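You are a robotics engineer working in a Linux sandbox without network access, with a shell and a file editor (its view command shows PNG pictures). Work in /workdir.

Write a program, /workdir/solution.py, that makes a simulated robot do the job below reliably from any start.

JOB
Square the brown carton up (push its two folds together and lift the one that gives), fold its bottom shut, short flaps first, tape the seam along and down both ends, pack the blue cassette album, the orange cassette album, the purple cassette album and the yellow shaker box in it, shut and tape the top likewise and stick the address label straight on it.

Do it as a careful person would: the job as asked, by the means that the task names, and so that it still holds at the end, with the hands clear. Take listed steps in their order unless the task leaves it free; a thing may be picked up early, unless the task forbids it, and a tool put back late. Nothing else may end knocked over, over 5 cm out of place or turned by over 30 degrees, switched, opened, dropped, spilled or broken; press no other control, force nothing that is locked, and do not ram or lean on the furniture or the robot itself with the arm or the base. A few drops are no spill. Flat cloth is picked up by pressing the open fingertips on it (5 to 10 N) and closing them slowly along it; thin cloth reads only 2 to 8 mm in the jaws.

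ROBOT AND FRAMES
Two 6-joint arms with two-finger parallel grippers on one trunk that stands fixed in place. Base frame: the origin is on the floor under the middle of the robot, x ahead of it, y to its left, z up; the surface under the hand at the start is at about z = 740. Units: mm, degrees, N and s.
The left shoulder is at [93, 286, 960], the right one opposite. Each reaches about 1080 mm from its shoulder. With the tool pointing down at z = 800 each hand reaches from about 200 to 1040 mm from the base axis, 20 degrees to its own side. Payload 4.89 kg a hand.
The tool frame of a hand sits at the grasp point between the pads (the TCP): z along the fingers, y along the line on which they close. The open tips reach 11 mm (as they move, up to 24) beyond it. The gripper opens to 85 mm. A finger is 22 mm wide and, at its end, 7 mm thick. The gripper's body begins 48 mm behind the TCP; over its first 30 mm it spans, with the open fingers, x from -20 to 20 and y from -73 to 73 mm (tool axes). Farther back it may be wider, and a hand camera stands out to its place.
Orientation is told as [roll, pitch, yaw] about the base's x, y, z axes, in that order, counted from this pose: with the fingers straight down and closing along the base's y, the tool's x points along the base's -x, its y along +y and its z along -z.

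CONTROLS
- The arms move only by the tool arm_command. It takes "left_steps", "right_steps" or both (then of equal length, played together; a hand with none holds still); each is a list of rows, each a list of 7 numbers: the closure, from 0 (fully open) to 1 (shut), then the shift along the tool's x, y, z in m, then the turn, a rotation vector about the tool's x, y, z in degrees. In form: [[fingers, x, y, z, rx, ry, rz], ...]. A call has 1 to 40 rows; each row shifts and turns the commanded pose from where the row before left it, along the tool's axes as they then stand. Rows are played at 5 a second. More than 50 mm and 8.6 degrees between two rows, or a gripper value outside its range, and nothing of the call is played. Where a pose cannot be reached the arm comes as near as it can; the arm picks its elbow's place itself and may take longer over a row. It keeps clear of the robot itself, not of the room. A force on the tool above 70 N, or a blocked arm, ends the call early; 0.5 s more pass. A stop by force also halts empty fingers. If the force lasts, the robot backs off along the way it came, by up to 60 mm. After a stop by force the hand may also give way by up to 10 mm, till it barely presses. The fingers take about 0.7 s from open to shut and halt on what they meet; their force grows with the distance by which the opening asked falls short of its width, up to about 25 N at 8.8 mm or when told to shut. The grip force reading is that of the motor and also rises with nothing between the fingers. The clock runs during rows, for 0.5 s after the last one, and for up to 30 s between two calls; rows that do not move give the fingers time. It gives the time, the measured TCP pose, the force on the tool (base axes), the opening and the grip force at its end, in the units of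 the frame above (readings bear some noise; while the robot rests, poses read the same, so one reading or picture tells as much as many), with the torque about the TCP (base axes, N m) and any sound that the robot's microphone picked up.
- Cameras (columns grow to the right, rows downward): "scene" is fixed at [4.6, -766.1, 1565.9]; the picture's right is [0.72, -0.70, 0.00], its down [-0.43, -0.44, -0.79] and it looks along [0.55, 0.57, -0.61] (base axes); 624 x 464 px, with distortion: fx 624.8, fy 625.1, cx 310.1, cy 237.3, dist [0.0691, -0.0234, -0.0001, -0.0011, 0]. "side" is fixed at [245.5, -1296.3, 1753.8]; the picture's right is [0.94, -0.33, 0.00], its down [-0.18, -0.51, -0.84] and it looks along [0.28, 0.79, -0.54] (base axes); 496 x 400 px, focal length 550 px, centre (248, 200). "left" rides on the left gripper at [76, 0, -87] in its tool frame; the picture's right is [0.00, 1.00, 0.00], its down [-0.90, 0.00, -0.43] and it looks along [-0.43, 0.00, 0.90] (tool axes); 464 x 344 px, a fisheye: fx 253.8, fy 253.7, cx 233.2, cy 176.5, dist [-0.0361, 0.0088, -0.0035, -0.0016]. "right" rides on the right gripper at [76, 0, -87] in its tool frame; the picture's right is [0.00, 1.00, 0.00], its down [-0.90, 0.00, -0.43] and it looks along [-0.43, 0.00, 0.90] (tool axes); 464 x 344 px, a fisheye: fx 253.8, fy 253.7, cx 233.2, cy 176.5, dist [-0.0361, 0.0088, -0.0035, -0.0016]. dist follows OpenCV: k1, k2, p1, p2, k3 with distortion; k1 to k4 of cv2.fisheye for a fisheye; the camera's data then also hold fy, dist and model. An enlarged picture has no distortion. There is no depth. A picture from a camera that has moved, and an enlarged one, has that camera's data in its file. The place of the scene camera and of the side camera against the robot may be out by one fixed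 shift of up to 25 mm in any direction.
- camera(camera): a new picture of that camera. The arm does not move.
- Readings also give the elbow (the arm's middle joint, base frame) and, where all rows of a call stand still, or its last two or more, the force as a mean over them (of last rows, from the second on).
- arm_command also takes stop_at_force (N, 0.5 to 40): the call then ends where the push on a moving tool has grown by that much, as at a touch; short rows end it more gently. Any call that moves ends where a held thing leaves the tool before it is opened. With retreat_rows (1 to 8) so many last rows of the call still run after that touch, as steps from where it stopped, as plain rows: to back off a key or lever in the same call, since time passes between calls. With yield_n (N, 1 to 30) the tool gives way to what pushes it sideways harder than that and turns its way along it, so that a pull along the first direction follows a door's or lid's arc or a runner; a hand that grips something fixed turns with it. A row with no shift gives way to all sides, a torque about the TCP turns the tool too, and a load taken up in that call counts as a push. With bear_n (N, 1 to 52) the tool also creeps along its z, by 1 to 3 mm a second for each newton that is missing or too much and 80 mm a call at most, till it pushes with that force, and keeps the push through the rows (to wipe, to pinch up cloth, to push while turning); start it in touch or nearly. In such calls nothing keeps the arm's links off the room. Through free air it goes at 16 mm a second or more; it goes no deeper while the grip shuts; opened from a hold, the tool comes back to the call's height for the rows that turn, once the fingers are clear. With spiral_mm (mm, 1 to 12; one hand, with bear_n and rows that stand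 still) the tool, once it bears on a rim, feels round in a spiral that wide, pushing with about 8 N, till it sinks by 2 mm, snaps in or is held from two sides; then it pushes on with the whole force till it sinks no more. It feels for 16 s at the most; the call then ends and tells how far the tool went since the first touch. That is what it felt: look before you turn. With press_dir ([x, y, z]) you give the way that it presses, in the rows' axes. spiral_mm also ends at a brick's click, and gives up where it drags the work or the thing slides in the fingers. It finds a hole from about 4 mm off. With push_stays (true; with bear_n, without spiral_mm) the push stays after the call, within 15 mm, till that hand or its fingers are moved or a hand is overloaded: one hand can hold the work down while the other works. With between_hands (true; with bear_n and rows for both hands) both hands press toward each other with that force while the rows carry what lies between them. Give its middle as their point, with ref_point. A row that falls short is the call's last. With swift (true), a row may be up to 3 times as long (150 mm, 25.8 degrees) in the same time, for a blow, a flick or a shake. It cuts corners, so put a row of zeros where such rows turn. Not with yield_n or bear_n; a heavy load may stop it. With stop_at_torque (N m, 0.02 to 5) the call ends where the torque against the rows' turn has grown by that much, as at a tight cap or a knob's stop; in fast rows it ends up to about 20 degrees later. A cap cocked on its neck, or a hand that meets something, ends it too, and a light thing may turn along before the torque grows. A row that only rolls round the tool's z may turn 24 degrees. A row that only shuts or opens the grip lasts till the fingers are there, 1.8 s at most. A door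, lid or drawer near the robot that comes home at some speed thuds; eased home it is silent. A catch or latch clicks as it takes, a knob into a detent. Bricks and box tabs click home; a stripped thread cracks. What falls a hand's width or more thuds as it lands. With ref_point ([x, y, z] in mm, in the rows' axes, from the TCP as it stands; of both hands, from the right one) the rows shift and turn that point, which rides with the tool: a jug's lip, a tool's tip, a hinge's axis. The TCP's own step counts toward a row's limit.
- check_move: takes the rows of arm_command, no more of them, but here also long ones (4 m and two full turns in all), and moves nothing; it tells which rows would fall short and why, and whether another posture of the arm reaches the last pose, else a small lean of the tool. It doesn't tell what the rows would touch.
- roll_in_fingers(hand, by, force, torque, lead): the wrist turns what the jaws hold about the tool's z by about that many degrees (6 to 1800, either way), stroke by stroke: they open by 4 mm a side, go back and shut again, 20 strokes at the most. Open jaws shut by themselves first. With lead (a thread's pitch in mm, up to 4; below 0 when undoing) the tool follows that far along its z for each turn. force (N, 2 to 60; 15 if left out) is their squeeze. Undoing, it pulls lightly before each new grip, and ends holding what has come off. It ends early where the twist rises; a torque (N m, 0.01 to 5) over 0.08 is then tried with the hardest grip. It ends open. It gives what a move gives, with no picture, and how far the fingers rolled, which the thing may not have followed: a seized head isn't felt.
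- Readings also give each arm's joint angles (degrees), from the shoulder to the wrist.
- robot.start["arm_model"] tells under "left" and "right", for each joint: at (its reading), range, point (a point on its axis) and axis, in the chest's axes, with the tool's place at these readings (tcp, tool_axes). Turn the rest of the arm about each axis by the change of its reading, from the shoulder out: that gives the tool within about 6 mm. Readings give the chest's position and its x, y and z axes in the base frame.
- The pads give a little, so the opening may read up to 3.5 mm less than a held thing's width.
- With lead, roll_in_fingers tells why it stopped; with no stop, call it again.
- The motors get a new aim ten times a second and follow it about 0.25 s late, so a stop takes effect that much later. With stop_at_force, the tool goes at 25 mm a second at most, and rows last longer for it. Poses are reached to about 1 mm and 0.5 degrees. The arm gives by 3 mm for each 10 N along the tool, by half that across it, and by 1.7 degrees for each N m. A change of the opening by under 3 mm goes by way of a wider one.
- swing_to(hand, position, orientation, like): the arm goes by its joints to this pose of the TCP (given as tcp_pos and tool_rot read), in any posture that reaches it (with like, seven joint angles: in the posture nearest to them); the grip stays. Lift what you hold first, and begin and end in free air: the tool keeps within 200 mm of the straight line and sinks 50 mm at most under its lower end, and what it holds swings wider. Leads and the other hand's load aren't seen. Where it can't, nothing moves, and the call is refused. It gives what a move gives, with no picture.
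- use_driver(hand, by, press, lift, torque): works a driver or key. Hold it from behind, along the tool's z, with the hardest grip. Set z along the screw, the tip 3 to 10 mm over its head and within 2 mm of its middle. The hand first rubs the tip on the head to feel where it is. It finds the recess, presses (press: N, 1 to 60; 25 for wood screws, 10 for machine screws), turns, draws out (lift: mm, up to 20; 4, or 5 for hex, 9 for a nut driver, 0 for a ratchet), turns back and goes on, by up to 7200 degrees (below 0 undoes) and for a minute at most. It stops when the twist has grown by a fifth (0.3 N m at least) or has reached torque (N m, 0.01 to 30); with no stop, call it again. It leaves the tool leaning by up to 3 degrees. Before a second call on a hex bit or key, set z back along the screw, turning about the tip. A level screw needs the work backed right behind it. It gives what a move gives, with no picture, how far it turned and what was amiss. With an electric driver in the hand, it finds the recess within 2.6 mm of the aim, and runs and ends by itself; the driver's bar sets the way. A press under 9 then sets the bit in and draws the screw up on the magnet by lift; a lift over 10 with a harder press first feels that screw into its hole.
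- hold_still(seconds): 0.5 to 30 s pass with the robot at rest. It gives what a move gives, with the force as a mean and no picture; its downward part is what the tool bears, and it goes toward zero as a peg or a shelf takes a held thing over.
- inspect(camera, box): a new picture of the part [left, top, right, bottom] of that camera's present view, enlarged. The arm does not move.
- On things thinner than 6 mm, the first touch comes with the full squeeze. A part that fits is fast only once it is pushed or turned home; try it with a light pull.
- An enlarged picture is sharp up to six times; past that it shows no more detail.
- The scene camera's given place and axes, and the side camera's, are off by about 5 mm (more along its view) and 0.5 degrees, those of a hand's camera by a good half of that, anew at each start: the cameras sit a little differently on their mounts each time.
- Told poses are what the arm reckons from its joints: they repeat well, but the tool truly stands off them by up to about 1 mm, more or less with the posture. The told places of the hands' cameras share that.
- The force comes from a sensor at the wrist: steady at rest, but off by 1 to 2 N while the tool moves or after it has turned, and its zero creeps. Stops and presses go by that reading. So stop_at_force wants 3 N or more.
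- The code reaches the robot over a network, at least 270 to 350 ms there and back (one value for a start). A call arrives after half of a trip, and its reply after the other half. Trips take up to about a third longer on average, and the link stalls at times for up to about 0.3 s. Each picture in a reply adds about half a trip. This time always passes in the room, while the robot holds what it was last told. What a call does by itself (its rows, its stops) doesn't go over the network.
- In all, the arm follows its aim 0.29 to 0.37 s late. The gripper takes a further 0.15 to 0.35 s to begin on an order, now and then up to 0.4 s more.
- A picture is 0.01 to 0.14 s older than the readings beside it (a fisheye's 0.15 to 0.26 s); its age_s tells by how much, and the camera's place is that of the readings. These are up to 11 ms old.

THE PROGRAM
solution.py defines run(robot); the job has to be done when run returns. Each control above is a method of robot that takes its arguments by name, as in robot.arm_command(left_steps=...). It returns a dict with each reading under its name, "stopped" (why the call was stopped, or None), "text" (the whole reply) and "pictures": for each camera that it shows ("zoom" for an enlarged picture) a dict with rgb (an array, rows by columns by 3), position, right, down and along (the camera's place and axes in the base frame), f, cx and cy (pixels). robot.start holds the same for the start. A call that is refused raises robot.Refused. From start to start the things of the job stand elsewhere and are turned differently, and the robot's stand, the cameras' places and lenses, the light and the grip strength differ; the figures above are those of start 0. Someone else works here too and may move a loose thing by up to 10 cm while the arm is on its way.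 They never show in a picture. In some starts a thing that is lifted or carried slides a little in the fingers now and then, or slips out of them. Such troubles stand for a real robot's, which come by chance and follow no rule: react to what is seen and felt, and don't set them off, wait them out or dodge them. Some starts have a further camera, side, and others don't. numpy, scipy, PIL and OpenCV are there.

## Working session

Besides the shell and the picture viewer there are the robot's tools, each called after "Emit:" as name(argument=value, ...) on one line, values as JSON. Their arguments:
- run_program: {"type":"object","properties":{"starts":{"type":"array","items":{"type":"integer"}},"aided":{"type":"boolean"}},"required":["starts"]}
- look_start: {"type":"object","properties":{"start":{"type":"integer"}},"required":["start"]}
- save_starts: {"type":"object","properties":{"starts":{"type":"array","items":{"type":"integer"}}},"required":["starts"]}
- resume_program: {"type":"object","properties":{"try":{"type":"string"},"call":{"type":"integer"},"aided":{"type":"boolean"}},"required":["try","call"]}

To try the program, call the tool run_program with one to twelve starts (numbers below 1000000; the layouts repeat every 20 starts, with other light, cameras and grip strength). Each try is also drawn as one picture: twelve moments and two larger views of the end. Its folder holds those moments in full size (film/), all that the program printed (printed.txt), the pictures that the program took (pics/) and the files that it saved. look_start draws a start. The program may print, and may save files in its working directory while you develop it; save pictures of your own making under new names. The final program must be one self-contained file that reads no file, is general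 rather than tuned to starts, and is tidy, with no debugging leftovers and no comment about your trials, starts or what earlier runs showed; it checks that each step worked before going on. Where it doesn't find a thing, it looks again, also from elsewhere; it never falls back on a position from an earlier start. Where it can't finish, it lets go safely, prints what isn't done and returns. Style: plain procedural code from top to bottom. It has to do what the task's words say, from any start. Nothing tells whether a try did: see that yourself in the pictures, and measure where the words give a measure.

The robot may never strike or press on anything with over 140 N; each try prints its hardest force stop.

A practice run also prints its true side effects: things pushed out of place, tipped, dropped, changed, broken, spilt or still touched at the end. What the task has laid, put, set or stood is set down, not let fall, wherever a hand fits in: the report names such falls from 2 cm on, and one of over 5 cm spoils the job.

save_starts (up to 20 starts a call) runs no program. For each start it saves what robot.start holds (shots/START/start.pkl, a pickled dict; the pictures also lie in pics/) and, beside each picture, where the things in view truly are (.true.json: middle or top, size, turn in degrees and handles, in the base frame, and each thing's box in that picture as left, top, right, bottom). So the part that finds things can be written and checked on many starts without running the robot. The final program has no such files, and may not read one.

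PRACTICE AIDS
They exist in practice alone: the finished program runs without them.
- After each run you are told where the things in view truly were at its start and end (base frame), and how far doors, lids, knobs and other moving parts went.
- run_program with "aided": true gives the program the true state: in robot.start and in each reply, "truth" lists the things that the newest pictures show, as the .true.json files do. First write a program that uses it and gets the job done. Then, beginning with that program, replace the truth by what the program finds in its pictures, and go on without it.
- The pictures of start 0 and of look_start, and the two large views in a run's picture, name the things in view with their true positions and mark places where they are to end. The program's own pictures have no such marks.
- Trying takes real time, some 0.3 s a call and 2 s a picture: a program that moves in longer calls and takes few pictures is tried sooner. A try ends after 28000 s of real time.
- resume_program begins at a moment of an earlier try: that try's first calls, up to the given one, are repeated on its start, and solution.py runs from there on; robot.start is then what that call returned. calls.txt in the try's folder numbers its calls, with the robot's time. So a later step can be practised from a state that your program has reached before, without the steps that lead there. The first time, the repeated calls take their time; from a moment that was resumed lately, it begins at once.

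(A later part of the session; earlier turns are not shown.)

```bash
cd /workdir && cat dev/src/1_* dev/src/2_* dev/src/3_*
```

```text
"""Builds, packs, tapes and labels a carton with two arms.

Units are mm, degrees and N, in the base frame. A hand's waypoint is (position, axes) or
(position, axes, closure), where None keeps the present value. The place of a thing is
(point, direction). For the carton, t runs along its seam toward the left arm and
w = Z x t runs across it toward the right arm.
"""
import re

import cv2
import numpy as np
from scipy.optimize import least_squares
from scipy.spatial.transform import Rotation

X, Y, Z = np.eye(3)
SIDE = {"left": 1, "right": -1}
DOWN = np.diag([-1.0, 1.0, -1.0])  # tool axes with the fingers straight down
BENCH = 740.0
CLEAR = BENCH + 320  # the fingers pass over everything at this height
SHOULDER = {hand: np.array([60.0, 420 * side, 960]) for hand, side in SIDE.items()}
REACH = 880  # of the wrist from the shoulder, with the elbow still bent
STATE = {}  # the robot, its last readings, what each hand was told and the camera corrections


# ---------------------------------------------------------------- geometry

def vec(*values):
    return np.array(values, float)


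def unit(v):
    return v / np.linalg.norm(v, axis=-1, keepdims=True)


def sin(degrees):
    return np.sin(np.radians(degrees))


def cos(degrees):
    return np.cos(np.radians(degrees))


def rot(axis, degrees):
    return Rotation.from_rotvec(unit(axis) * np.radians(degrees)).as_matrix()


def heading(yaw):
    return vec(cos(yaw), sin(yaw), 0)


def yaw_of(direction):
    return np.degrees(np.arctan2(direction[1], direction[0]))


def wrap(angle, period=360):
    return (angle + period / 2) % period - period / 2


def across(direction):
    return np.cross(Z, direction)


def at_height(point, z):
    return vec(point[0], point[1], z)


def frame(z, x=None, y=None):
    """Tool axes with the fingers along z and x (or y) as near as can be to the one given."""
    z = unit(z)
    y = unit(np.cross(z, x) if y is None else y - z * (y @ z))
    return np.column_stack([np.cross(y, z), y, z])


def lean(toward, degrees):
    """Tool axes with the fingers down, and wrist and camera leaning toward a direction."""
    return frame(-Z * cos(degrees) - unit(toward) * sin(degrees), x=toward)


def shifted(waypoint, by):
    return (waypoint[0] + by,) + waypoint[1:]


def closure(gap):
    return 1 - gap / 85


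def require(condition, trouble):
    if not condition:
        raise RuntimeError(trouble)


# ---------------------------------------------------------------- moving the arms

def call(control, **arguments):
    reply = getattr(STATE["robot"], control)(**arguments)
    if control != "camera":
        STATE["readings"] = reply
    STATE["heard"] += " ".join(re.findall(r"heard: (.*)", reply["text"])) + " "
    return reply


def pose(hand):
    readings = STATE["readings"]
    turn = Rotation.from_euler("xyz", readings[hand + "_tool_rot"], degrees=True)
    return vec(*readings[hand + "_tcp_pos"]), turn.as_matrix() @ DOWN


def force(hand):
    return vec(*STATE["readings"][hand + "_force"])


def opening(hand):
    return STATE["readings"][hand + "_opening"]


def aim(hand):
    """The pose that the hand was last told to take."""
    return STATE["aim"][hand]


def plan_rows(ways, mm, deg):
    """Cuts the hands' waypoints into equally many steps of at most mm and deg."""
    steps = {hand: [aim(hand) + (STATE["grip"][hand],)] for hand in ways}
    for k in range(max(map(len, ways.values()))):
        legs, count = {}, 1
        for hand, way in ways.items():
            p, R, grip = steps[hand][-1]
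            goal = way[min(k, len(way) - 1)]
            shift = np.zeros(3) if goal[0] is None else goal[0] - p
            turn = np.zeros(3) if goal[1] is None else Rotation.from_matrix(R.T @ goal[1]).as_rotvec()
            legs[hand] = p, R, shift, turn, goal[2] if len(goal) > 2 else grip
            length = max(np.linalg.norm(shift) / mm, np.degrees(np.linalg.norm(turn)) / deg)
            count = max(count, int(np.ceil(length - 1e-6)))
        for hand, (p, R, shift, turn, grip) in legs.items():
            for share in np.arange(1, count + 1) / count:
                steps[hand].append((p + shift * share, R @ Rotation.from_rotvec(turn * share).as_matrix(), grip))
    return steps


def row(a, b):
    shift = a[1].T @ (b[0] - a[0]) / 1000
    turn = np.degrees(Rotation.from_matrix(a[1].T @ b[1]).as_rotvec())
    return [float(v) for v in (b[2], *shift, *turn)]


def move(left=None, right=None, mm=30, deg=7, **options):
    """Moves the hands together through their waypoints. Tells whether stop_at_force ended it."""
    ways = {hand: [way] if isinstance(way, tuple) else way
            for hand, way in (("left", left), ("right", right)) if way is not None}
    steps = plan_rows(ways, mm, deg)
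    total = len(next(iter(steps.values()))) - 1
    for first in range(0, total, 40):
        last = min(first + 40, total)
        rows = {hand + "_steps": [row(s[i], s[i + 1]) for i in range(first, last)] for hand, s in steps.items()}
        reply = call("arm_command", **rows, **options)
        for hand, s in steps.items():
            STATE["aim"][hand] = pose(hand) if reply["stopped"] else s[last][:2]
            STATE["grip"][hand] = s[last][2]
        parted = re.search(r"row (\d+) \((\w+) hand\): the held thing left", reply["text"])
        if parted and parted[2] not in STATE["holding"]:
            # Fingers that only touched something have come off it: go on with the rest.
            rest = min(total, first + int(parted[1]) + 1)
            return move(**{hand: s[rest:] for hand, s in steps.items()}, mm=48, deg=8.5, **options)
        if reply["stopped"]:
            require("as was asked" in reply["stopped"], reply["stopped"])
            return True
        for hand in steps:
            if np.linalg.norm(pose(hand)[0] - aim(hand)[0]) > 25:
                STATE["aim"][hand] = pose(hand)
                raise RuntimeError(f"the {hand} arm fell short of its aim")
    return False


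def wrist(hand, p, R):
    """Where the wrist is, from the shoulder."""
    return p - 242 * R[:, 2] - SHOULDER[hand]


def tilt_and_yaw(hand, p, R):
    """Splits tool axes into a tilt and a yaw. Also tells how much farther the wrist could then turn."""
    axis = np.cross(-Z, R[:, 2])
    size = np.linalg.norm(axis)
    tilt = axis / max(size, 1e-9) * np.arctan2(size, -R[2, 2])
    reach = wrist(hand, p, R)[:2]
    middle = yaw_of(reach) + SIDE[hand] * np.degrees(np.arcsin(min(1, 127 / np.linalg.norm(reach))))
    turn = wrap(yaw_of(Rotation.from_rotvec(-tilt).as_matrix() @ R @ DOWN @ X) - middle)
    return tilt, middle + turn, 172 - abs(turn)


def travel(mm=45, deg=8.4, **ways):
    """Moves through free air. The wrist turns the way that it can, and corners are not cut."""
    routes = {}
    for hand, way in ways.items():
        p, R = aim(hand)
        routes[hand] = []
        for goal in [way] if isinstance(way, tuple) else way:
            p2, R2 = p if goal[0] is None else goal[0], R if goal[1] is None else goal[1]
            (tilt, yaw, _), (tilt2, yaw2, _) = tilt_and_yaw(hand, p, R), tilt_and_yaw(hand, p2, R2)
            for share in (1 / 3, 2 / 3, 1, 1):
                tilted = Rotation.from_rotvec(tilt + (tilt2 - tilt) * share).as_matrix()
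                axes = tilted @ rot(Z, yaw + (yaw2 - yaw) * share) @ DOWN
                routes[hand].append((p + (p2 - p) * share, axes) + goal[2:])
            p, R = p2, R2
    move(**routes, mm=mm, deg=deg)


def over(hand, goal, height):
    """The way to a waypoint that crosses at a given height or above."""
    start = aim(hand)[0]
    return [(at_height(start, max(start[2], height)), None),
            (at_height(goal[0], max(goal[0][2], height)),) + goal[1:], goal]


def aside(hand):
    """The way to where a hand waits, clear of the work and of the other arm."""
    return over(hand, (vec(520, 400 * SIDE[hand], CLEAR + 30), DOWN, 0), CLEAR)


def both(pairs):
    """Turns a list of {hand: waypoint} into {hand: list of waypoints}."""
    return {hand: [pair[hand] for pair in pairs] for hand in SIDE}


def grip(**closures):
    move(**{hand: (None, None, value) for hand, value in closures.items()})


def press(newtons, **zeros):
    """Lowers hands that are in touch, or nearly, till each bears that much more than its zero."""
    for _ in range(8):
        lacking = {hand: newtons - (force(hand) - zero)[2] for hand, zero in zeros.items()}
        if max(lacking.values()) < 0.2 * newtons:
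            return
        move(**{hand: shifted(aim(hand), -Z * np.clip(lack / 4, 0, 2.5)) for hand, lack in lacking.items()})
    raise RuntimeError("the fingers found nothing to press on")


# ---------------------------------------------------------------- seeing with the hand cameras

CAMERA_PLACE = vec(76, 0, -87)
CAMERA_AXES = np.column_stack([Y, vec(-cos(25.5), 0, -sin(25.5)), vec(-sin(25.5), 0, cos(25.5))])
# hue, tolerance of the hue, least saturation
COLOURS = {"brown": (32, 14, 0.25), "red": (3, 15, 0.3), "orange": (24, 10, 0.55),
           "yellow": (50, 11, 0.45), "blue": (218, 17, 0.38), "purple": (277, 28, 0.2)}


def viewpoint(hand, target, distance, yaw=0, slant=(0, 0)):
    """The waypoint from which a hand's camera sees a target, clear of the open fingers."""
    outward = unit(at_height(target - SHOULDER[hand], 0))
    for extra in np.arange(0, 1.2, 0.05):
        sight = unit(vec(slant[0], slant[1], -1) + outward * extra)
        right = heading(yaw + 90)
        right = unit(right - sight * (right @ sight))
        along = rot(right, -12) @ sight
        R = np.column_stack([right, np.cross(along, right), along]) @ CAMERA_AXES.T
        p = target - sight * distance - R @ CAMERA_PLACE
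        if np.linalg.norm(wrist(hand, p, R)) < REACH:
            break
    return p, R, 0


def picture(hand):
    pic = dict(call("camera", camera=hand)["pictures"][hand], hand=hand)
    pic["axes"] = np.column_stack([pic["right"], pic["down"], pic["along"]])
    pic["smooth"] = cv2.GaussianBlur(np.float32(pic["rgb"]) / 255, (0, 0), 0.8)
    return pic


def look(**ways):
    """Goes to the viewpoints, lets the arms settle and takes a picture with each of these hands."""
    travel(**ways)
    call("hold_still", seconds=0.5)
    for hand in ways:
        STATE["aim"][hand] = pose(hand)
    return [picture(hand) for hand in ways]


def camera_pose(pic, mount=None):
    """Place and axes of a picture's camera, corrected for how it sits on its mount."""
    mount = STATE["mount"][pic["hand"]] if mount is None else mount
    turn = Rotation.from_rotvec(np.radians(mount[3:])).as_matrix()
    return pic["position"] + pic["axes"] @ mount[:3], pic["axes"] @ turn


def sample(pic, image, points):
    """An image's values at a grid of points, and which of these are in view beside the fingers."""
    place, axes = camera_pose(pic)
    x, y, z = np.moveaxis((points - place) @ axes, -1, 0)
    radius = np.hypot(x, y) + 1e-9
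    angle = np.minimum(np.arctan2(radius, z), 1.3)
    scale = angle * np.polyval([*pic["dist"][::-1], 1], angle ** 2) / radius
    x, y = x * scale, y * scale
    u, v = np.float32(pic["cx"] + pic["f"] * x), np.float32(pic["cy"] + pic["fy"] * y)
    seen = (u > 2) & (u < image.shape[1] - 3) & (v > 2) & (angle < 1) & (y < np.where(abs(x) < 0.26, 0.5, 0.13))
    return cv2.remap(image, u, v, cv2.INTER_LINEAR), seen


def level_grid(middle, half, step):
    """A level square of points, with rows along x and columns along y."""
    ticks = np.arange(-(half // step), half // step + 1) * step
    return middle + ticks[:, None, None] * X + ticks[None, :, None] * Y


def features(pic, height):
    """Sight lines (camera axes) and descriptors of the details in a picture, as seen from above."""
    place, axes = camera_pose(pic)
    grid = level_grid(place + axes[:, 2] * (height - place[2]) / axes[2, 2], 330, 0.8)
    image, _ = sample(pic, cv2.cvtColor(np.uint8(pic["rgb"]), cv2.COLOR_RGB2GRAY), grid)
    keys, descriptors = cv2.SIFT_create(contrastThreshold=0.02).detectAndCompute(image, None)
    require(len(keys) > 10, "a picture shows nothing")
    pixels = np.array([(key.pt[1] - 0.25, key.pt[0] - 0.25, 0) for key in keys])
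    return unit((grid[0, 0] + pixels * 0.8 - place) @ axes), descriptors


def calibrate(pics):
    """Finds how both cameras sit on their mounts: sight lines to the same detail have to meet."""
    found = [features(pic, BENCH + 70) for pic in pics]
    matches = []
    for i in range(len(pics)):
        for j in range(i):
            for best, second in cv2.BFMatcher().knnMatch(found[i][1], found[j][1], k=2):
                if best.distance < 0.75 * second.distance:
                    matches.append((i, j, found[i][0][best.queryIdx], found[j][0][best.trainIdx]))
    first, second, lines1, lines2 = map(np.array, zip(*matches))

    def misses(mounts):
        poses = [camera_pose(pic, mounts[:6] if pic["hand"] == "left" else mounts[6:]) for pic in pics]
        places, axes = map(np.array, zip(*poses))
        u, v = np.einsum("nij,nj->ni", axes[first], lines1), np.einsum("nij,nj->ni", axes[second], lines2)
        normal, base = np.cross(u, v), places[second] - places[first]
        size = np.linalg.norm(normal, axis=1) + 1e-9
        far1, far2 = ((np.cross(base, line) * normal).sum(1) / size ** 2 for line in (v, u))
        pixels = (base * normal).sum(1) / size / (np.hypot(far1, far2) + 1e-9) * pics[0]["f"]
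        height = places[first, 2] + u[:, 2] * far1
        return pixels, (np.minimum(far1, far2) > 150) & (height > BENCH - 40) & (height < BENCH + 310)

    mounts, spread = np.zeros(12), np.tile([2.5, 2.5, 6, 0.25, 0.25, 0.25], 2)
    pixels, usable = misses(mounts)
    usable &= abs(pixels) < 8
    for scale in (2, 0.5):
        mounts = least_squares(lambda m: np.r_[misses(m)[0][usable], 0.4 * m / spread],
                               mounts, loss="cauchy", f_scale=scale).x
    STATE["mount"] = {"left": mounts[:6], "right": mounts[6:]}


def likeness(pic, colour):
    """How well each pixel matches a colour, from 0 to 1."""
    if colour == "white":
        return pic["smooth"].min(2)
    hue, saturation, value = cv2.split(cv2.cvtColor(pic["smooth"], cv2.COLOR_RGB2HSV))
    middle, tolerance, least = COLOURS[colour]
    match = np.clip((tolerance - abs(wrap(hue - middle))) / 4, 0, 1) * np.clip((saturation - least) / 0.1, 0, 1)
    return np.float32(match * (np.clip(value / 0.1 - 0.5, 0, 1) if colour == "brown" else value))


def rectangle(length, width, middle=(0, 0, 0), sides=(X, Y, -X, -Y)):
    """An outline: rows of a point and its outward normal, in the thing's own axes."""
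    half = vec(length, width, 0) / 2
    rows = []
    for normal in sides:
        count = int(np.clip(abs(half @ across(normal)) / 2, 12, 30))
        rows += [np.r_[middle + half * (normal + across(normal) * s), normal] for s in np.linspace(-0.88, 0.88, count)]
    return np.array(rows)


def circle(radius, middle):
    return np.array([np.r_[middle + heading(yaw) * radius, heading(yaw)] for yaw in range(0, 360, 8)])


def search(pics, colour, outline, around, reach, yaws):
    """The rough place at which an outline best encloses a colour, and a score from 0 to 1."""
    step = 3
    radius = int(np.linalg.norm(outline[:, :2], axis=1).max() / step) + 5
    grid = level_grid(around, reach + radius * step, step)
    views = [sample(pic, likeness(pic, colour), grid) for pic in pics]
    like = sum(value * seen for value, seen in views) / np.maximum(sum(seen * 1 for _, seen in views), 1)
    like = cv2.GaussianBlur(np.float32(like), (0, 0), 0.8)
    outside = np.linalg.norm(grid - around, axis=2) > reach
    best = (-np.inf, around, X)
    for yaw in yaws:
        kernel = np.zeros((2 * radius + 1, 2 * radius + 1), np.float32)
        for offset in (-9, -5, 5, 9):
            points = (outline[:, :3] + offset * outline[:, 3:]) @ rot(Z, yaw).T
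            cells = np.int32(np.round(points[:, :2] / step)) + radius
            np.add.at(kernel, tuple(cells.T), -np.sign(offset) / (2 * len(outline)))
        score = cv2.filter2D(like, -1, kernel, borderType=cv2.BORDER_CONSTANT) - outside
        cell = np.unravel_index(score.argmax(), score.shape)
        if score[cell] > best[0]:
            best = (score[cell], grid[cell], heading(yaw))
    return best[1:], best[0]


def fit(pics, outline, place):
    """Draws an outline onto the edges near it. Gives the place and the share that lies on an edge."""
    point, yaw = place[0], yaw_of(place[1])
    points, normals = outline[:, :3], outline[:, 3:]
    effect = np.tile(np.column_stack([normals[:, :2], np.cross(points, normals)[:, 2]]), (len(pics), 1))
    for span in (7, 5, 4, 4):
        offsets = np.arange(-span, span + 0.1, 0.25)
        grid = point + (points[:, None] + offsets[:, None] * normals[:, None]) @ rot(Z, yaw).T
        views = [sample(pic, cv2.cvtColor(pic["smooth"], cv2.COLOR_RGB2Lab), grid) for pic in pics]
        colours = cv2.GaussianBlur(np.vstack([value for value, _ in views]), (13, 1), 2.5)
        seen = np.vstack([seen for _, seen in views]).all(1)
        strength = np.linalg.norm(np.gradient(colours, 0.25, axis=1), axis=2)
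        edge, clear = offsets[strength.argmax(1)], seen & (strength.max(1) > 1)
        change = np.zeros(3)
        for scale in (span, span / 2, span / 4, span / 4):
            weight = clear / (1 + ((edge - effect @ change) / scale) ** 2)
            change = np.linalg.solve(effect.T * weight @ effect + np.diag([0.1, 0.1, 100]), effect.T * weight @ edge)
        point, yaw = point + rot(Z, yaw) @ vec(*change[:2], 0), yaw + np.degrees(change[2])
    on_edge = clear & (abs(edge - effect @ change) < 2.5)
    return (point, heading(yaw)), on_edge.sum() / max(seen.sum(), 0.7 * len(outline))


def within(points, place, length, width):
    """Which points lie in a level rectangle."""
    offset = points - place[0]
    return (abs(offset @ place[1]) < length / 2) & (abs(offset @ across(place[1])) < width / 2)


def bare_bench(pics, grid, ring):
    """Which points of a grid have the colour that prevails in a ring of it, in enough pictures."""
    votes, views = 0, 0
    for pic in pics:
        rgb, seen = sample(pic, np.log(pic["smooth"] + 0.03), grid)
        if (seen & ring).sum() < 0.2 * ring.sum():
            continue
        tint = cv2.GaussianBlur(rgb @ vec(-0.7, -0.3, 1), (0, 0), 1)
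        bench = seen & ring & (tint > np.percentile(tint[seen & ring], 60))
        tint -= np.median(tint[bench])
        light = rgb[..., 1] - np.median(rgb[bench, 1])
        votes = votes + (seen & (tint > -0.13) & (tint < 0.25) & (light > -0.8))
        views = views + seen
    return cv2.medianBlur(np.uint8(votes > 0.3 * views), 5) > 0


# ---------------------------------------------------------------- finding the things

LENGTH, WIDTH, WALL, FLAP, CARD = 230.0, 154.0, 96.0, 79.0, 3.6  # the carton, inside
FOLD = (LENGTH + WIDTH) / 2  # from the middle of the flat carton to each fold
TOP = rectangle(LENGTH + 2 * CARD, WIDTH + 2 * CARD)
TRAY = BENCH + 4
HUB = vec(129, 27.5, 25)  # middle of the roll's upper face; the gun's axes start in its handle, x to the head
HUB_RADIUS = 37.0
# colour, outline, its height, the angle after which it repeats
THINGS = {
    "flat carton": ("brown", np.vstack([rectangle(380, 254), rectangle(387, WALL, sides=(X, -X))]), BENCH + 8, 180),
    "opened carton": ("brown", rectangle(LENGTH, WALL + 2 * FLAP), BENCH + 142, 180),
    "open bottom": ("brown", TOP, BENCH + 254, 180),
    "shut bottom": ("brown", TOP, BENCH + 176, 180),
    "open top": ("brown", TOP, BENCH + 177, 180),
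    "shut top": ("brown", TOP, BENCH + 100, 180),
    "blue album": ("blue", rectangle(112, 38), TRAY + 72, 180),
    "orange album": ("orange", rectangle(112, 38), TRAY + 72, 180),
    "purple album": ("purple", rectangle(112, 38), TRAY + 72, 180),
    "yellow shaker": ("yellow", rectangle(52, 52), TRAY + 68, 90),
    "label": ("white", rectangle(114, 76, sides=(Y, -X, -Y)), TRAY + 75, 360),
    "tape gun": ("red", np.vstack([rectangle(130, 23, (6, 0, -10)), circle(HUB_RADIUS, HUB - 17 * Z)]), TRAY + 46, 360),
}


def apart(a, b):
    return np.linalg.norm((a[0] - b[0])[:2])


def locate(pics, name, guess, reach=200, turn=180):
    """The place of a thing within reach and turn of a guess, or None if the pictures don't show it."""
    colour, outline, height, period = THINGS[name]
    turn = min(turn, period / 2)
    yaws = yaw_of(guess[1]) + np.arange(-turn, turn + 1, 3)
    place, score = search(pics, colour, outline, at_height(guess[0], height), reach, yaws)
    place, share = fit(pics, outline, place)
    return place if score > 0.12 and share > (0.55 if colour == "brown" else 0.75) else None


def find(hand, name, guess, distance, yaw=0, turn=180, height=CLEAR):
    """Looks for a thing, from higher up and from other sides if need be, till it is seen from close by."""
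    others = [(0, (0.3, 0)), (170, (0, 0)), (120, (0.2, 0.4)), (120, (0.2, -0.4)), (280, (0.2, 0))]
    farther, slant = 0, (0, 0)
    for _ in range(9):
        view = viewpoint(hand, at_height(guess[0], THINGS[name][2]), distance + farther, yaw, slant)
        place = locate(look(**{hand: over(hand, view, height)}), name, guess, 200 + farther, turn)
        if place and not farther and apart(place, guess) < 35:
            return place
        if place:
            guess, farther, slant = place, 0, (0, 0)
        elif others:
            farther, slant = others.pop(0)
        else:
            break
    raise RuntimeError(f"the {name} was not found")


def find_carton(hand, name, guess):
    """Finds the standing carton from above, with its length across the picture."""
    distance = 230 if name == "open bottom" else 270
    return find(hand, name, guess, distance, yaw_of(guess[1]) - 90 * SIDE[hand], height=THINGS[name][2] + 70)


def survey():
    """Looks over the bench from several sides. Gives the things' places and a map of the bare bench."""
    pics = look(**{hand: viewpoint(hand, vec(570, 260 * side, BENCH), 520) for hand, side in SIDE.items()})
    (middle, _), _ = search(pics, *THINGS["flat carton"][:2], vec(600, 0, BENCH + 8), 300, range(-135, -44, 5))
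    for yaw, ahead, inward in ((75, 0, 0), (20, 0, 0.5), (-20, 0.5, 0), (-70, 0.1, -0.1)):
        pics += look(**{hand: viewpoint(hand, middle + vec(50, 290 * side, 20), 350, yaw * side, (ahead, -inward * side))
                        for hand, side in SIDE.items()})
    calibrate(pics)
    guesses = {name: (middle + vec(50, 380, 0), X) for name, *_ in PACKING}
    guesses.update({"flat carton": (middle, -Y), "label": (middle + vec(-60, -300, 0), X),
                    "tape gun": (middle + vec(-70, -440, 0), X)})
    places = {name: locate(pics, name, guess, 330, 60 if name == "label" else 180) or guess
              for name, guess in guesses.items()}
    return places, map_bench(pics, places)


def map_bench(pics, places):
    """A grid over the bench, the room around each of its points, and the x of the bench's near edge."""
    carton = places["flat carton"]
    grid = level_grid(carton[0], 450, 2)
    covered = within(grid, carton, 396, 280)
    free = bare_bench(pics, grid, within(grid, carton, 500, 340) & ~within(grid, carton, 410, 280)) | covered
    free = cv2.morphologyEx(np.uint8(free), cv2.MORPH_CLOSE, np.ones((5, 5), np.uint8))
    free[within(grid, places["label"], 150, 130) | within(grid, places["blue album"], 150, 50)] = 0
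    free = cv2.morphologyEx(free, cv2.MORPH_OPEN, np.ones((15, 15), np.uint8))
    edge = np.argmax(free[:, covered.any(0)].mean(1) > 0.8)
    free[:edge + 6] = 1
    inside, outside = (cv2.distanceTransform(area, cv2.DIST_L2, 5) for area in (free, 1 - free))
    return grid, 2 * (inside - outside) - (2.0 * free - 1), grid[edge, 0, 0]


def room(bench, points):
    """The least distance from each row of points to anything that stands on the bench."""
    grid, distances, _ = bench
    cells = np.clip(np.int32(np.round((points - grid[0, 0])[..., :2] / 2)), 0, len(grid) - 1)
    return distances[cells[..., 0], cells[..., 1]].min(-1)
```

```bash
cd /workdir && cat dev/src/4_* dev/src/5_* dev/src/6_*
```

```text
# ---------------------------------------------------------------- squaring the carton up

SPRUNG = 62  # the angle to which the opened carton springs back


def roomy_place(carton, label, bench):
    """The nearest place for the flat carton at which the fingers fit in beside both folds."""
    middles = level_grid(carton[0], 102, 3).reshape(-1, 1, 3)
    card = np.vstack([rectangle(382, 290, sides=(X, -X)), rectangle(386, 280, sides=(Y, -Y))])[:, :3]
    fingers = rectangle(2 * FOLD + 47, 70, sides=(X, -X))[:, :3]
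    feeder = label[0] + rectangle(52, 120)[:, :3] @ rot(Z, yaw_of(label[1])).T
    yaw, ahead = yaw_of(carton[1]), middles[:, 0, 0]
    best = (-np.inf, carton)
    for turn in range(-24, 25, 2):
        axes = rot(Z, yaw + turn)
        for_card = np.minimum(room(bench, middles + card @ axes.T),
                              room(bench, (middles + carton[0]) / 2 + card @ rot(Z, yaw + turn / 2).T) + 3)
        to_feeder = abs((feeder - middles) @ axes - X * (FOLD + 12))[..., :2] - vec(20, 62)
        for_hands = np.minimum(room(bench, middles + fingers @ axes.T), to_feeder.max(2).min(1))
        effort = 0.03 * np.linalg.norm(middles[:, 0] - carton[0], axis=1) + 0.04 * abs(turn)
        awkward = 0.08 * np.maximum(0, 510 - ahead) + max(0, abs(yaw + turn + 90) - 20) + 100 * (ahead < bench[2] + 85)
        score = np.minimum(for_hands, 12) + 2 * np.minimum(for_card, 2) - effort - 1.5 * (effort > 0) - awkward
        if score.max() > best[0]:
            best = (score.max(), (middles[score.argmax(), 0], axes[:, 0]))
    return best[1]


def find_flat(guess):
    """Looks down on both folds of the flat carton."""
    views = {hand: over(hand, viewpoint(hand, guess[0] - guess[1] * 170 * side, 290), BENCH + 150)
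             for hand, side in SIDE.items()}
    place = locate(look(**views), "flat carton", guess)
    if place:
        return place
    travel(right=aside("right"))
    return find("left", "flat carton", guess, 380)


def slide_flat(carton, goal):
    """Slides the flat carton over the bench under the fingertips of both hands."""
    def hands(place, heights):
        return {hand: (at_height(place[0] - place[1] * 120 * side, heights[hand]), lean(-place[1] * side, 0), 0)
                for hand, side in SIDE.items()}

    travel(**{hand: over(hand, way, BENCH + 150) for hand, way in hands(carton, dict.fromkeys(SIDE, BENCH + 45)).items()})
    move(**hands(carton, dict.fromkeys(SIDE, BENCH + 33)), mm=4)
    zeros = {hand: force(hand) for hand in SIDE}
    move(**hands(carton, dict.fromkeys(SIDE, BENCH + 20)), mm=5)
    press(10, **zeros)
    move(**hands(goal, {hand: aim(hand)[0][2] for hand in SIDE}), mm=6, deg=2)
    move(**hands(goal, dict.fromkeys(SIDE, BENCH + 60)), mm=20)


def fold_hands(carton, angle, squeeze):
    """The fingers at both folds when the carton has opened by an angle.

    The right fold rises first. Past 45 degrees the left one rises too, so that the carton
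    stands on one edge as a diamond and can be opened beyond square.
    """
    middle, e = at_height(carton[0], BENCH), carton[1]
    short = np.interp(angle, [0, 45, 90, 140], [0, 45, 55, 78])
    long = angle - short
    middle = middle + e * 30 * min(angle - 2, 45) / 45
    half = FOLD - squeeze / 2 + CARD * sin(short)
    left = middle - e * (half - LENGTH * (1 - cos(long))) + Z * (4.5 + LENGTH * sin(long))
    right = middle + e * (half - WIDTH * (1 - cos(short))) + Z * (3.1 + WIDTH * sin(short))
    tilt_left, tilt_right = rot(across(e), -np.clip(short - 55, 0, 30)), rot(across(e), np.clip(long - 52, 0, 30))
    return {"left": (left + tilt_left @ (18 * Z - 11 * e), tilt_left @ lean(-e, 0), closure(50)),
            "right": (right + tilt_right @ (14 * Z + 11 * e), tilt_right @ lean(e, 0), closure(50))}


def open_carton(carton):
    """Pushes the folds together and lifts the one that gives. False if the folds were not felt."""
    beside = fold_hands(carton, 2, -11)
    travel(**{hand: over(hand, shifted(way, Z * 25), BENCH + 150) for hand, way in beside.items()})
    blocked = move(**beside, mm=4, stop_at_force=8)
    zero = force("right") - force("left")
    if not blocked:
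        move(**fold_hands(carton, 2, 20), mm=3)
    if blocked or (force("right") - force("left") - zero) @ carton[1] < 30:
        move(**both([{hand: (at_height(way[0], aim(hand)[0][2] + rise), None) for hand, way in beside.items()}
                     for rise in (1, 130)]))
        return False
    stages = [(4, 20), (7, 18), (10, 15), (15, 12), (20, 9), (30, 7), (40, 5), (45, 5)]
    stages += [(angle, 3) for angle in (*range(50, 136, 5), 135, 135, 135, *range(130, 64, -5))]
    move(**both([fold_hands(carton, *stage) for stage in stages]), mm=10)
    move(**{hand: shifted(aim(hand), -carton[1] * 35 * side) for hand, side in SIDE.items()}, mm=5)
    return True


def square_up(places, bench):
    """Opens the flat carton into a tube that lies on its side. Gives the place of its upper wall."""
    carton, slides = places["flat carton"], 0
    for _ in range(8):
        carton = find_flat(carton)
        goal = roomy_place(carton, places["label"], bench)
        if slides < 2 and apart(goal, carton) + 130 * np.linalg.norm(goal[1] - carton[1]) > 4:
            slide_flat(carton, goal)
            carton, slides = goal, slides + 1
            continue
        slides = 0
        if open_carton(carton):
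            view = viewpoint("left", at_height(carton[0], BENCH + WIDTH), 290, yaw_of(carton[1]) + 90)
            pics = look(left=over("left", view, CLEAR), right=aside("right"))
            if not locate(pics, "flat carton", carton, 80, 20):
                return locate(pics[:1], "opened carton", carton, 80, 20) or find("left", "opened carton", carton, 290, turn=40)
    raise RuntimeError("the carton would not open")


def work_place(bench):
    """Where the carton is to stand: aslant between the arms, as far from the other things as can be."""
    x = np.clip(bench[2] + 200, 550, 630)
    spots = np.array([[vec(x, y, BENCH)] for y in np.arange(0, 71 + (x - 550) / 4, 10)])
    sides = np.array([vec(ahead, 150 * side, 0) for ahead in range(-100, 81, 20) for side in (-1, 1)])
    score = np.minimum(room(bench, spots + sides), 80) - 0.1 * abs(spots[:, 0, 1] - 40)
    return spots[score.argmax(), 0], heading(152)


def pinch_flaps():
    grip(left=1, right=1)
    require(all(2 < opening(hand) < 7 for hand in SIDE), "the short flaps are not in the fingers")
    STATE["holding"] = set(SIDE)


def release_flaps():
    STATE["holding"] = set()
    grip(left=0.6, right=0.6)
    move(**{hand: shifted(aim(hand), Z * 80) for hand in SIDE})


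def stand_up(opened, spot):
    """Takes the tube by its short bottom flaps, stands it bottom up and sets its creases square."""
    e = opened[1]
    tilt = np.interp(spot[0], [550, 630], [38, 58])

    def hands(middle, turn, angle, grip_at=()):
        wall = -Y * cos(angle) + Z * sin(angle)
        R = frame(X * sin(tilt) - wall * cos(tilt), x=-X)
        return {hand: (middle + turn @ (Y * side * (LENGTH + CARD) / 2 - wall * 5 - X * 115), turn @ R) + grip_at
                for hand, side in SIDE.items()}

    middle = at_height(opened[0], BENCH + 73) - e * WIDTH / 2 * cos(SPRUNG)
    at_flaps = hands(middle, rot(Z, yaw_of(e) + 90), SPRUNG, (0.4,))
    travel(**{hand: over(hand, shifted(way, -way[1][:, 2] * 90), BENCH + 230) for hand, way in at_flaps.items()})
    move(**at_flaps, mm=20)
    pinch_flaps()
    lifted, upright = at_height(spot, BENCH + 175), rot(Y, 90)
    move(**hands(at_height(middle, BENCH + 125), rot(Z, yaw_of(e) + 90), 90), mm=15, deg=4)
    move(**both([hands(lifted, rot(Y, pitch), 90) for pitch in range(0, 91, 10)]), mm=25, deg=6)
    move(**both([hands(lifted, upright, angle) for angle in (120, 140, 155, 155, 155, 140, 120, 90)]), deg=6)
    move(**hands(at_height(spot, BENCH + 128), upright, 90), mm=10)
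    release_flaps()


def carry_by_flaps(carton, goal, rim):
    """Lifts the standing, open carton by its short flaps and sets it down at another place."""
    def hands(share, height, closed):
        middle = at_height(carton[0] + (goal[0] - carton[0]) * share, rim + height)
        t = rot(Z, wrap(yaw_of(goal[1]) - yaw_of(carton[1])) * share) @ carton[1]
        return {hand: (middle + t * side * (LENGTH + CARD) / 2, frame(-Z, y=t), closed) for hand, side in SIDE.items()}

    travel(**{hand: over(hand, way, rim + 65) for hand, way in hands(0, 45, 0.5).items()})
    move(**hands(0, -9, 0.5), mm=15)
    pinch_flaps()
    move(**both([hands(share, 16, 1) for share in np.linspace(0, 1, 9)]), mm=20)
    move(**hands(1, -9, 1), mm=8)
    release_flaps()


# ---------------------------------------------------------------- folding the flaps

# The part of the fingers that touches: its middle and its corners, in the tool's axes.
SHUT_TIPS = (vec(0, 0, 24.5), [vec(x, y * half, z) for x in (-11, 11) for y in (-1, 1) for half, z in ((6.5, 0), (13, -6))])
OPEN_TIPS = (vec(0, 0, 11), [vec(x, y, 0) for x in (-11, 11) for y in (-3.25, 3.25)])


def on_flap(hinge, out, R, tips):
    """Makes waypoints that put the tips on the outside of a flap, at a fold angle and a radius."""
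    def waypoint(angle, radius, lift=0):
        along, normal = Z * cos(angle) - out * sin(angle), Z * sin(angle) + out * cos(angle)
        stand_off = CARD / 2 + lift - min(normal @ R @ corner for corner in tips[1])
        return hinge + along * radius + normal * stand_off - R @ tips[0], R, int(tips is SHUT_TIPS)
    return waypoint


def hold_down(waypoint, newtons):
    """Presses the left fingers onto a surface that they just touch at the waypoint."""
    move(left=[shifted(waypoint, Z * 12)] * 2, mm=8)
    zero = force("left")
    move(left=shifted(waypoint, -Z * newtons / 4), mm=5)
    press(newtons, left=zero)


def fold_flaps(carton):
    """Folds the short flaps in, then the long ones, and leaves the left hand holding these down."""
    middle, t = carton[0] - Z * FLAP, carton[1]
    w = across(t)

    # The open right hand folds its short flap with one finger and ends with a finger on each.
    R = lean(w, 15)
    one_tip = (OPEN_TIPS[0] - Y * 45.75 * np.sign(R[:, 1] @ t), OPEN_TIPS[1])
    far = on_flap(middle - t * 116.8 - Z * 4 + w * 22, -t, R, one_tip)
    near = on_flap(middle + t * 116.8 - Z * 4 + w * 26, t, lean(t, 40), SHUT_TIPS)
    above = carton[0][2] + 70
    travel(right=over("right", far(0, 100, 20), above), left=over("left", near(0, 100, 20), above))
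    move(right=[far(0, 60, 18)] + [far(*at) for at in ((0, 60), (20, 59), (40, 58), (55, 58), (60, 62), (62, 64),
                                                       (75, 70), (85, 73), (92, 74.3))],
         left=[near(0, 55, 18)] + [near(*at) for at in ((0, 55), (20, 54), (40, 52), (55, 50), (75, 47), (95, 44))], mm=12)

    first = on_flap(middle - w * 78.8, -w, lean(-w, 32), OPEN_TIPS)
    start = aim("left")[0]
    travel(left=[(start + Z * 60 + t * 50, None), (start + Z * 120 + t * 70 - w * 110, lean(t - w, 30)),
                 first(0, 108, 25), first(0, 68, 15)])
    sweep = [(0, 68), (15, 65), (30, 62), (45, 59), (60, 57), (75, 54), (90, 52), (90, 52, -5)]
    move(left=[first(*at) for at in sweep], mm=12)

    second = on_flap(middle + w * 78.8 - t * 40, w, lean(w, 25), OPEN_TIPS)
    travel(right=[shifted(aim("right"), -R[:, 2] * 115), second(0, 108, 20), second(0, 68, 15)])
    move(right=[second(*at) for at in sweep], mm=12)

    # The left hand lets go of its flap and comes down astride the seam, a finger on each flap.
    astride = on_flap(middle + t * 72, t, lean(t, 25), OPEN_TIPS)
    travel(left=[shifted(aim("left"), Z * 75 - w * 25), shifted(astride(90, 0, 75), t * 20 - w * 40), astride(90, 0, 60)])
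    move(left=astride(90, 0, 52), mm=3)
    zero = force("left")
    move(left=astride(90, 0, -7), mm=12)
    press(14, left=zero)
    move(right=shifted(aim("right"), -aim("right")[1][:, 2] * 120))


def bring_to(spot, name, guess):
    """Finds the open carton and, if it stands off the work place, carries it there."""
    for _ in range(3):
        travel(right=aside("right"))
        carton = find_carton("left", name, guess)
        if apart(carton, spot) < 20 and carton[1] @ spot[1] > cos(5):
            return carton
        carry_by_flaps(carton, spot, THINGS[name][2])
        guess = spot
    raise RuntimeError("the carton does not stay at the work place")


def shut(end, spot, guess):
    """Shuts the carton's bottom or top, whichever is up. Gives the place of the shut face."""
    carton = bring_to(spot, "open " + end, guess)
    fold_flaps(carton)
    return find_carton("right", "shut " + end, carton)


# ---------------------------------------------------------------- taping

ROLLER = vec(235.4, -35.6, 0)  # in the gun's axes
ROLLER_RADIUS = 13.0
TAPE_PRESS = 7.0


def gun_grasp(tilt, along, up):
    """The tool's position and axes in the gun's axes."""
    return vec(along, 0, up), rot(Y, -tilt) @ rot(Z, 180) @ DOWN


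def see_grasp():
    """How the gun sits in the right hand, from the outline of its red hub; None if it is not there."""
    pic = picture("right")
    hue, saturation, value = cv2.split(cv2.cvtColor(pic["smooth"], cv2.COLOR_RGB2HSV))
    red = np.uint8((abs(wrap(hue - 2)) < 16) & (saturation > 0.2) & (value > 0.06))
    red[180:] = 0
    red = cv2.morphologyEx(red, cv2.MORPH_OPEN, np.ones((5, 5), np.uint8))
    contours, _ = cv2.findContours(red, cv2.RETR_EXTERNAL, cv2.CHAIN_APPROX_NONE)
    rim = max(contours, key=cv2.contourArea, default=None)
    if rim is None or cv2.contourArea(rim) < 5000 or not 18 < opening("right") < 26:
        return None
    lens = np.array([[pic["f"], 0, pic["cx"]], [0, pic["fy"], pic["cy"]], [0, 0, 1]])
    rays = cv2.fisheye.undistortPoints(np.float64(rim[rim[:, 0].min(1) > 3]), lens, np.float64(pic["dist"]))[:, 0]
    (place, axes), (p, R) = camera_pose(pic), pose("right")
    eye, rays = R.T @ (place - p), np.column_stack([rays, np.ones(len(rays))]) @ axes.T @ R

    def misfit(guess):
        point, turn = gun_grasp(*guess)
        start, lines = point + turn @ eye - HUB, rays @ turn.T
        return np.linalg.norm(start - lines * start[2] / lines[:, 2:], axis=1) - HUB_RADIUS

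    result = least_squares(misfit, vec(38, 48, 0), loss="cauchy", f_scale=1)
    return gun_grasp(*result.x) if np.median(abs(result.fun)) < 1.5 else None


def at_gun(gun, grasp):
    """The hand's pose at the lying gun. At the end of the wrist's range it is turned a little less."""
    p = at_height(gun[0], TRAY + 29) + rot(Z, yaw_of(gun[1])) @ grasp[0]
    for turn in (0, 2, 4, 6, 8, 10, -2, -4, -6, -8):
        R = rot(Z, yaw_of(gun[1]) + turn) @ gun_grasp(30, 0, 0)[1]
        if tilt_and_yaw("right", p, R)[2] > 0:
            break
    return p, R


def grasp_gun(guess):
    """Finds the gun and shuts the right hand on its handle. Gives the place at which it lies."""
    for _ in range(4):
        guess = find("right", "tape gun", guess, 300, yaw_of(guess[1]) - 90)
        p, R = at_gun(guess, gun_grasp(30, 50, 2))
        travel(right=over("right", (p + Z * 50, R, closure(55)), BENCH + 230))
        if not move(right=(p, R), mm=5, stop_at_force=8):
            grip(right=1)
            if see_grasp():
                STATE["holding"].add("right")
                return guess
            grip(right=closure(55))
        move(right=(p + Z * 150, R))
    raise RuntimeError("the tape gun could not be gripped")


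def put_gun_back(home):
    grasp = see_grasp()
    require(grasp, "the tape gun is no longer in the hand")
    p, R = at_gun(home, grasp)
    travel(right=[(p + Z * 290, R), (p + Z * 60, R)], mm=30, deg=7)
    move(right=(p + Z, R), mm=8)
    STATE["holding"].discard("right")
    grip(right=closure(55))
    move(right=(p + Z * 200, R))


def roller_at(carton, grasp, along, up, pitch, push=(0, 0)):
    """The hand's pose with the roller at a point by the seam and the handle raised by a pitch.

    A push (N, along the seam and up) moves the pose on by as much as arm and grip will give.
    """
    middle, t = carton
    axes = np.column_stack([-t * cos(pitch) - Z * sin(pitch), Z * cos(pitch) - t * sin(pitch), across(t)])
    stiff = unit(axes @ at_height(grasp[0] - ROLLER, 0))
    push = t * push[0] + Z * push[1]
    give = 2.85 * push - 2.45 * stiff * (stiff @ push)
    return middle + t * along + Z * up + give + axes @ (grasp[0] - ROLLER), axes @ grasp[1]


def stroke(carton, grasp, normal, pitch, points):
    """Rolls tape onto a face through points (along, up), pressing by feel. Gives the way off it."""
    out = carton[1] * normal[0] + Z * normal[1]

    def pressing(point, newtons, lift):
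        return shifted(roller_at(carton, grasp, *point, pitch, -vec(*normal) * newtons), out * lift)

    softness = (pressing(points[0], 0, 0)[0] - pressing(points[0], 1, 0)[0]) @ out
    move(right=[pressing(points[0], 0, 6)] * 2, mm=8, deg=4)
    zero, offset = force("right"), 0
    for point in points:
        for _ in range(5):
            move(right=pressing(point, TAPE_PRESS, offset), mm=7)
            require(18 < opening("right") < 26, "the tape gun is no longer in the hand")
            felt = (force("right") - zero) @ out
            offset += np.clip(0.8 * (felt - TAPE_PRESS) * softness, -5, 8)
            if felt > TAPE_PRESS - 1.5:
                break
        require(felt > TAPE_PRESS - 3, "the roller did not meet the carton")
    return pressing(points[-1], 0, max(offset, 0) + 3)


def tape_seam(carton, grasp):
    """Lays one strip up the far end, along the seam and down the near end, and cuts it."""
    middle, t = carton
    w = across(t)
    end, top = LENGTH / 2 + CARD + ROLLER_RADIUS, ROLLER_RADIUS

    move(right=roller_at(carton, grasp, -end - 20, -46, 88), mm=20, deg=4)
    off = stroke(carton, grasp, (-1, 0), 88, [(-end, -46), (-end, -8)])
    move(right=[off, roller_at(carton, grasp, -end - 4, 7, 84), roller_at(carton, grasp, -end + 8, top + 5, 78)], mm=8)
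    off = stroke(carton, grasp, (0, 1), 75, [(-109, top), (-90, top), (-52, top)])

    # The tape and the roller now hold the flaps, so the left hand can make way and steady the carton's edge.
    edge = on_flap(middle - w * 78.8 - Z * CARD / 2, -w, lean(-w, 45), OPEN_TIPS)
    travel(left=[shifted(aim("left"), Z * 30 + t * 20), shifted(edge(90, 24, 60), t * 80 - w * 60), edge(90, 24, 25)])
    hold_down(edge(90, 24), 20)

    move(right=off, mm=6)
    off = stroke(carton, grasp, (0, 1), 52, [(-52, top), (-10, top), (60, top), (110, top)])
    move(right=[off, roller_at(carton, grasp, end - 8, top + 5, 44), roller_at(carton, grasp, end + 5, 7, 38)], mm=8, deg=4)
    stroke(carton, grasp, (1, 0), 38, [(end, -11), (end, -30), (end, -58)])
    STATE["heard"] = ""
    for pitch in range(48, 69, 4):
        move(right=roller_at(carton, grasp, end, -60, pitch, (-1, 0)), mm=8, deg=3)
        if "snap" in STATE["heard"]:
            break
    move(right=[roller_at(carton, grasp, end + 35, -60, pitch), roller_at(carton, grasp, end + 35, 50, 66)], mm=20, deg=4)


def tape(carton, places):
    """Fetches the gun, tapes the shut face that the left hand holds down, and puts the gun back."""
    home = places["tape gun"] = grasp_gun(places["tape gun"])
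    move(right=shifted(aim("right"), Z * 60), mm=10)
    move(right=shifted(aim("right"), Z * 220), mm=25)
    travel(right=roller_at(carton, gun_grasp(39, 47, 0), -150, 60, 88), mm=30, deg=7)
    grasp = see_grasp()
    require(grasp, "the tape gun is no longer in the hand")
    tape_seam(carton, grasp)
    travel(left=aside("left"))
    put_gun_back(home)
```

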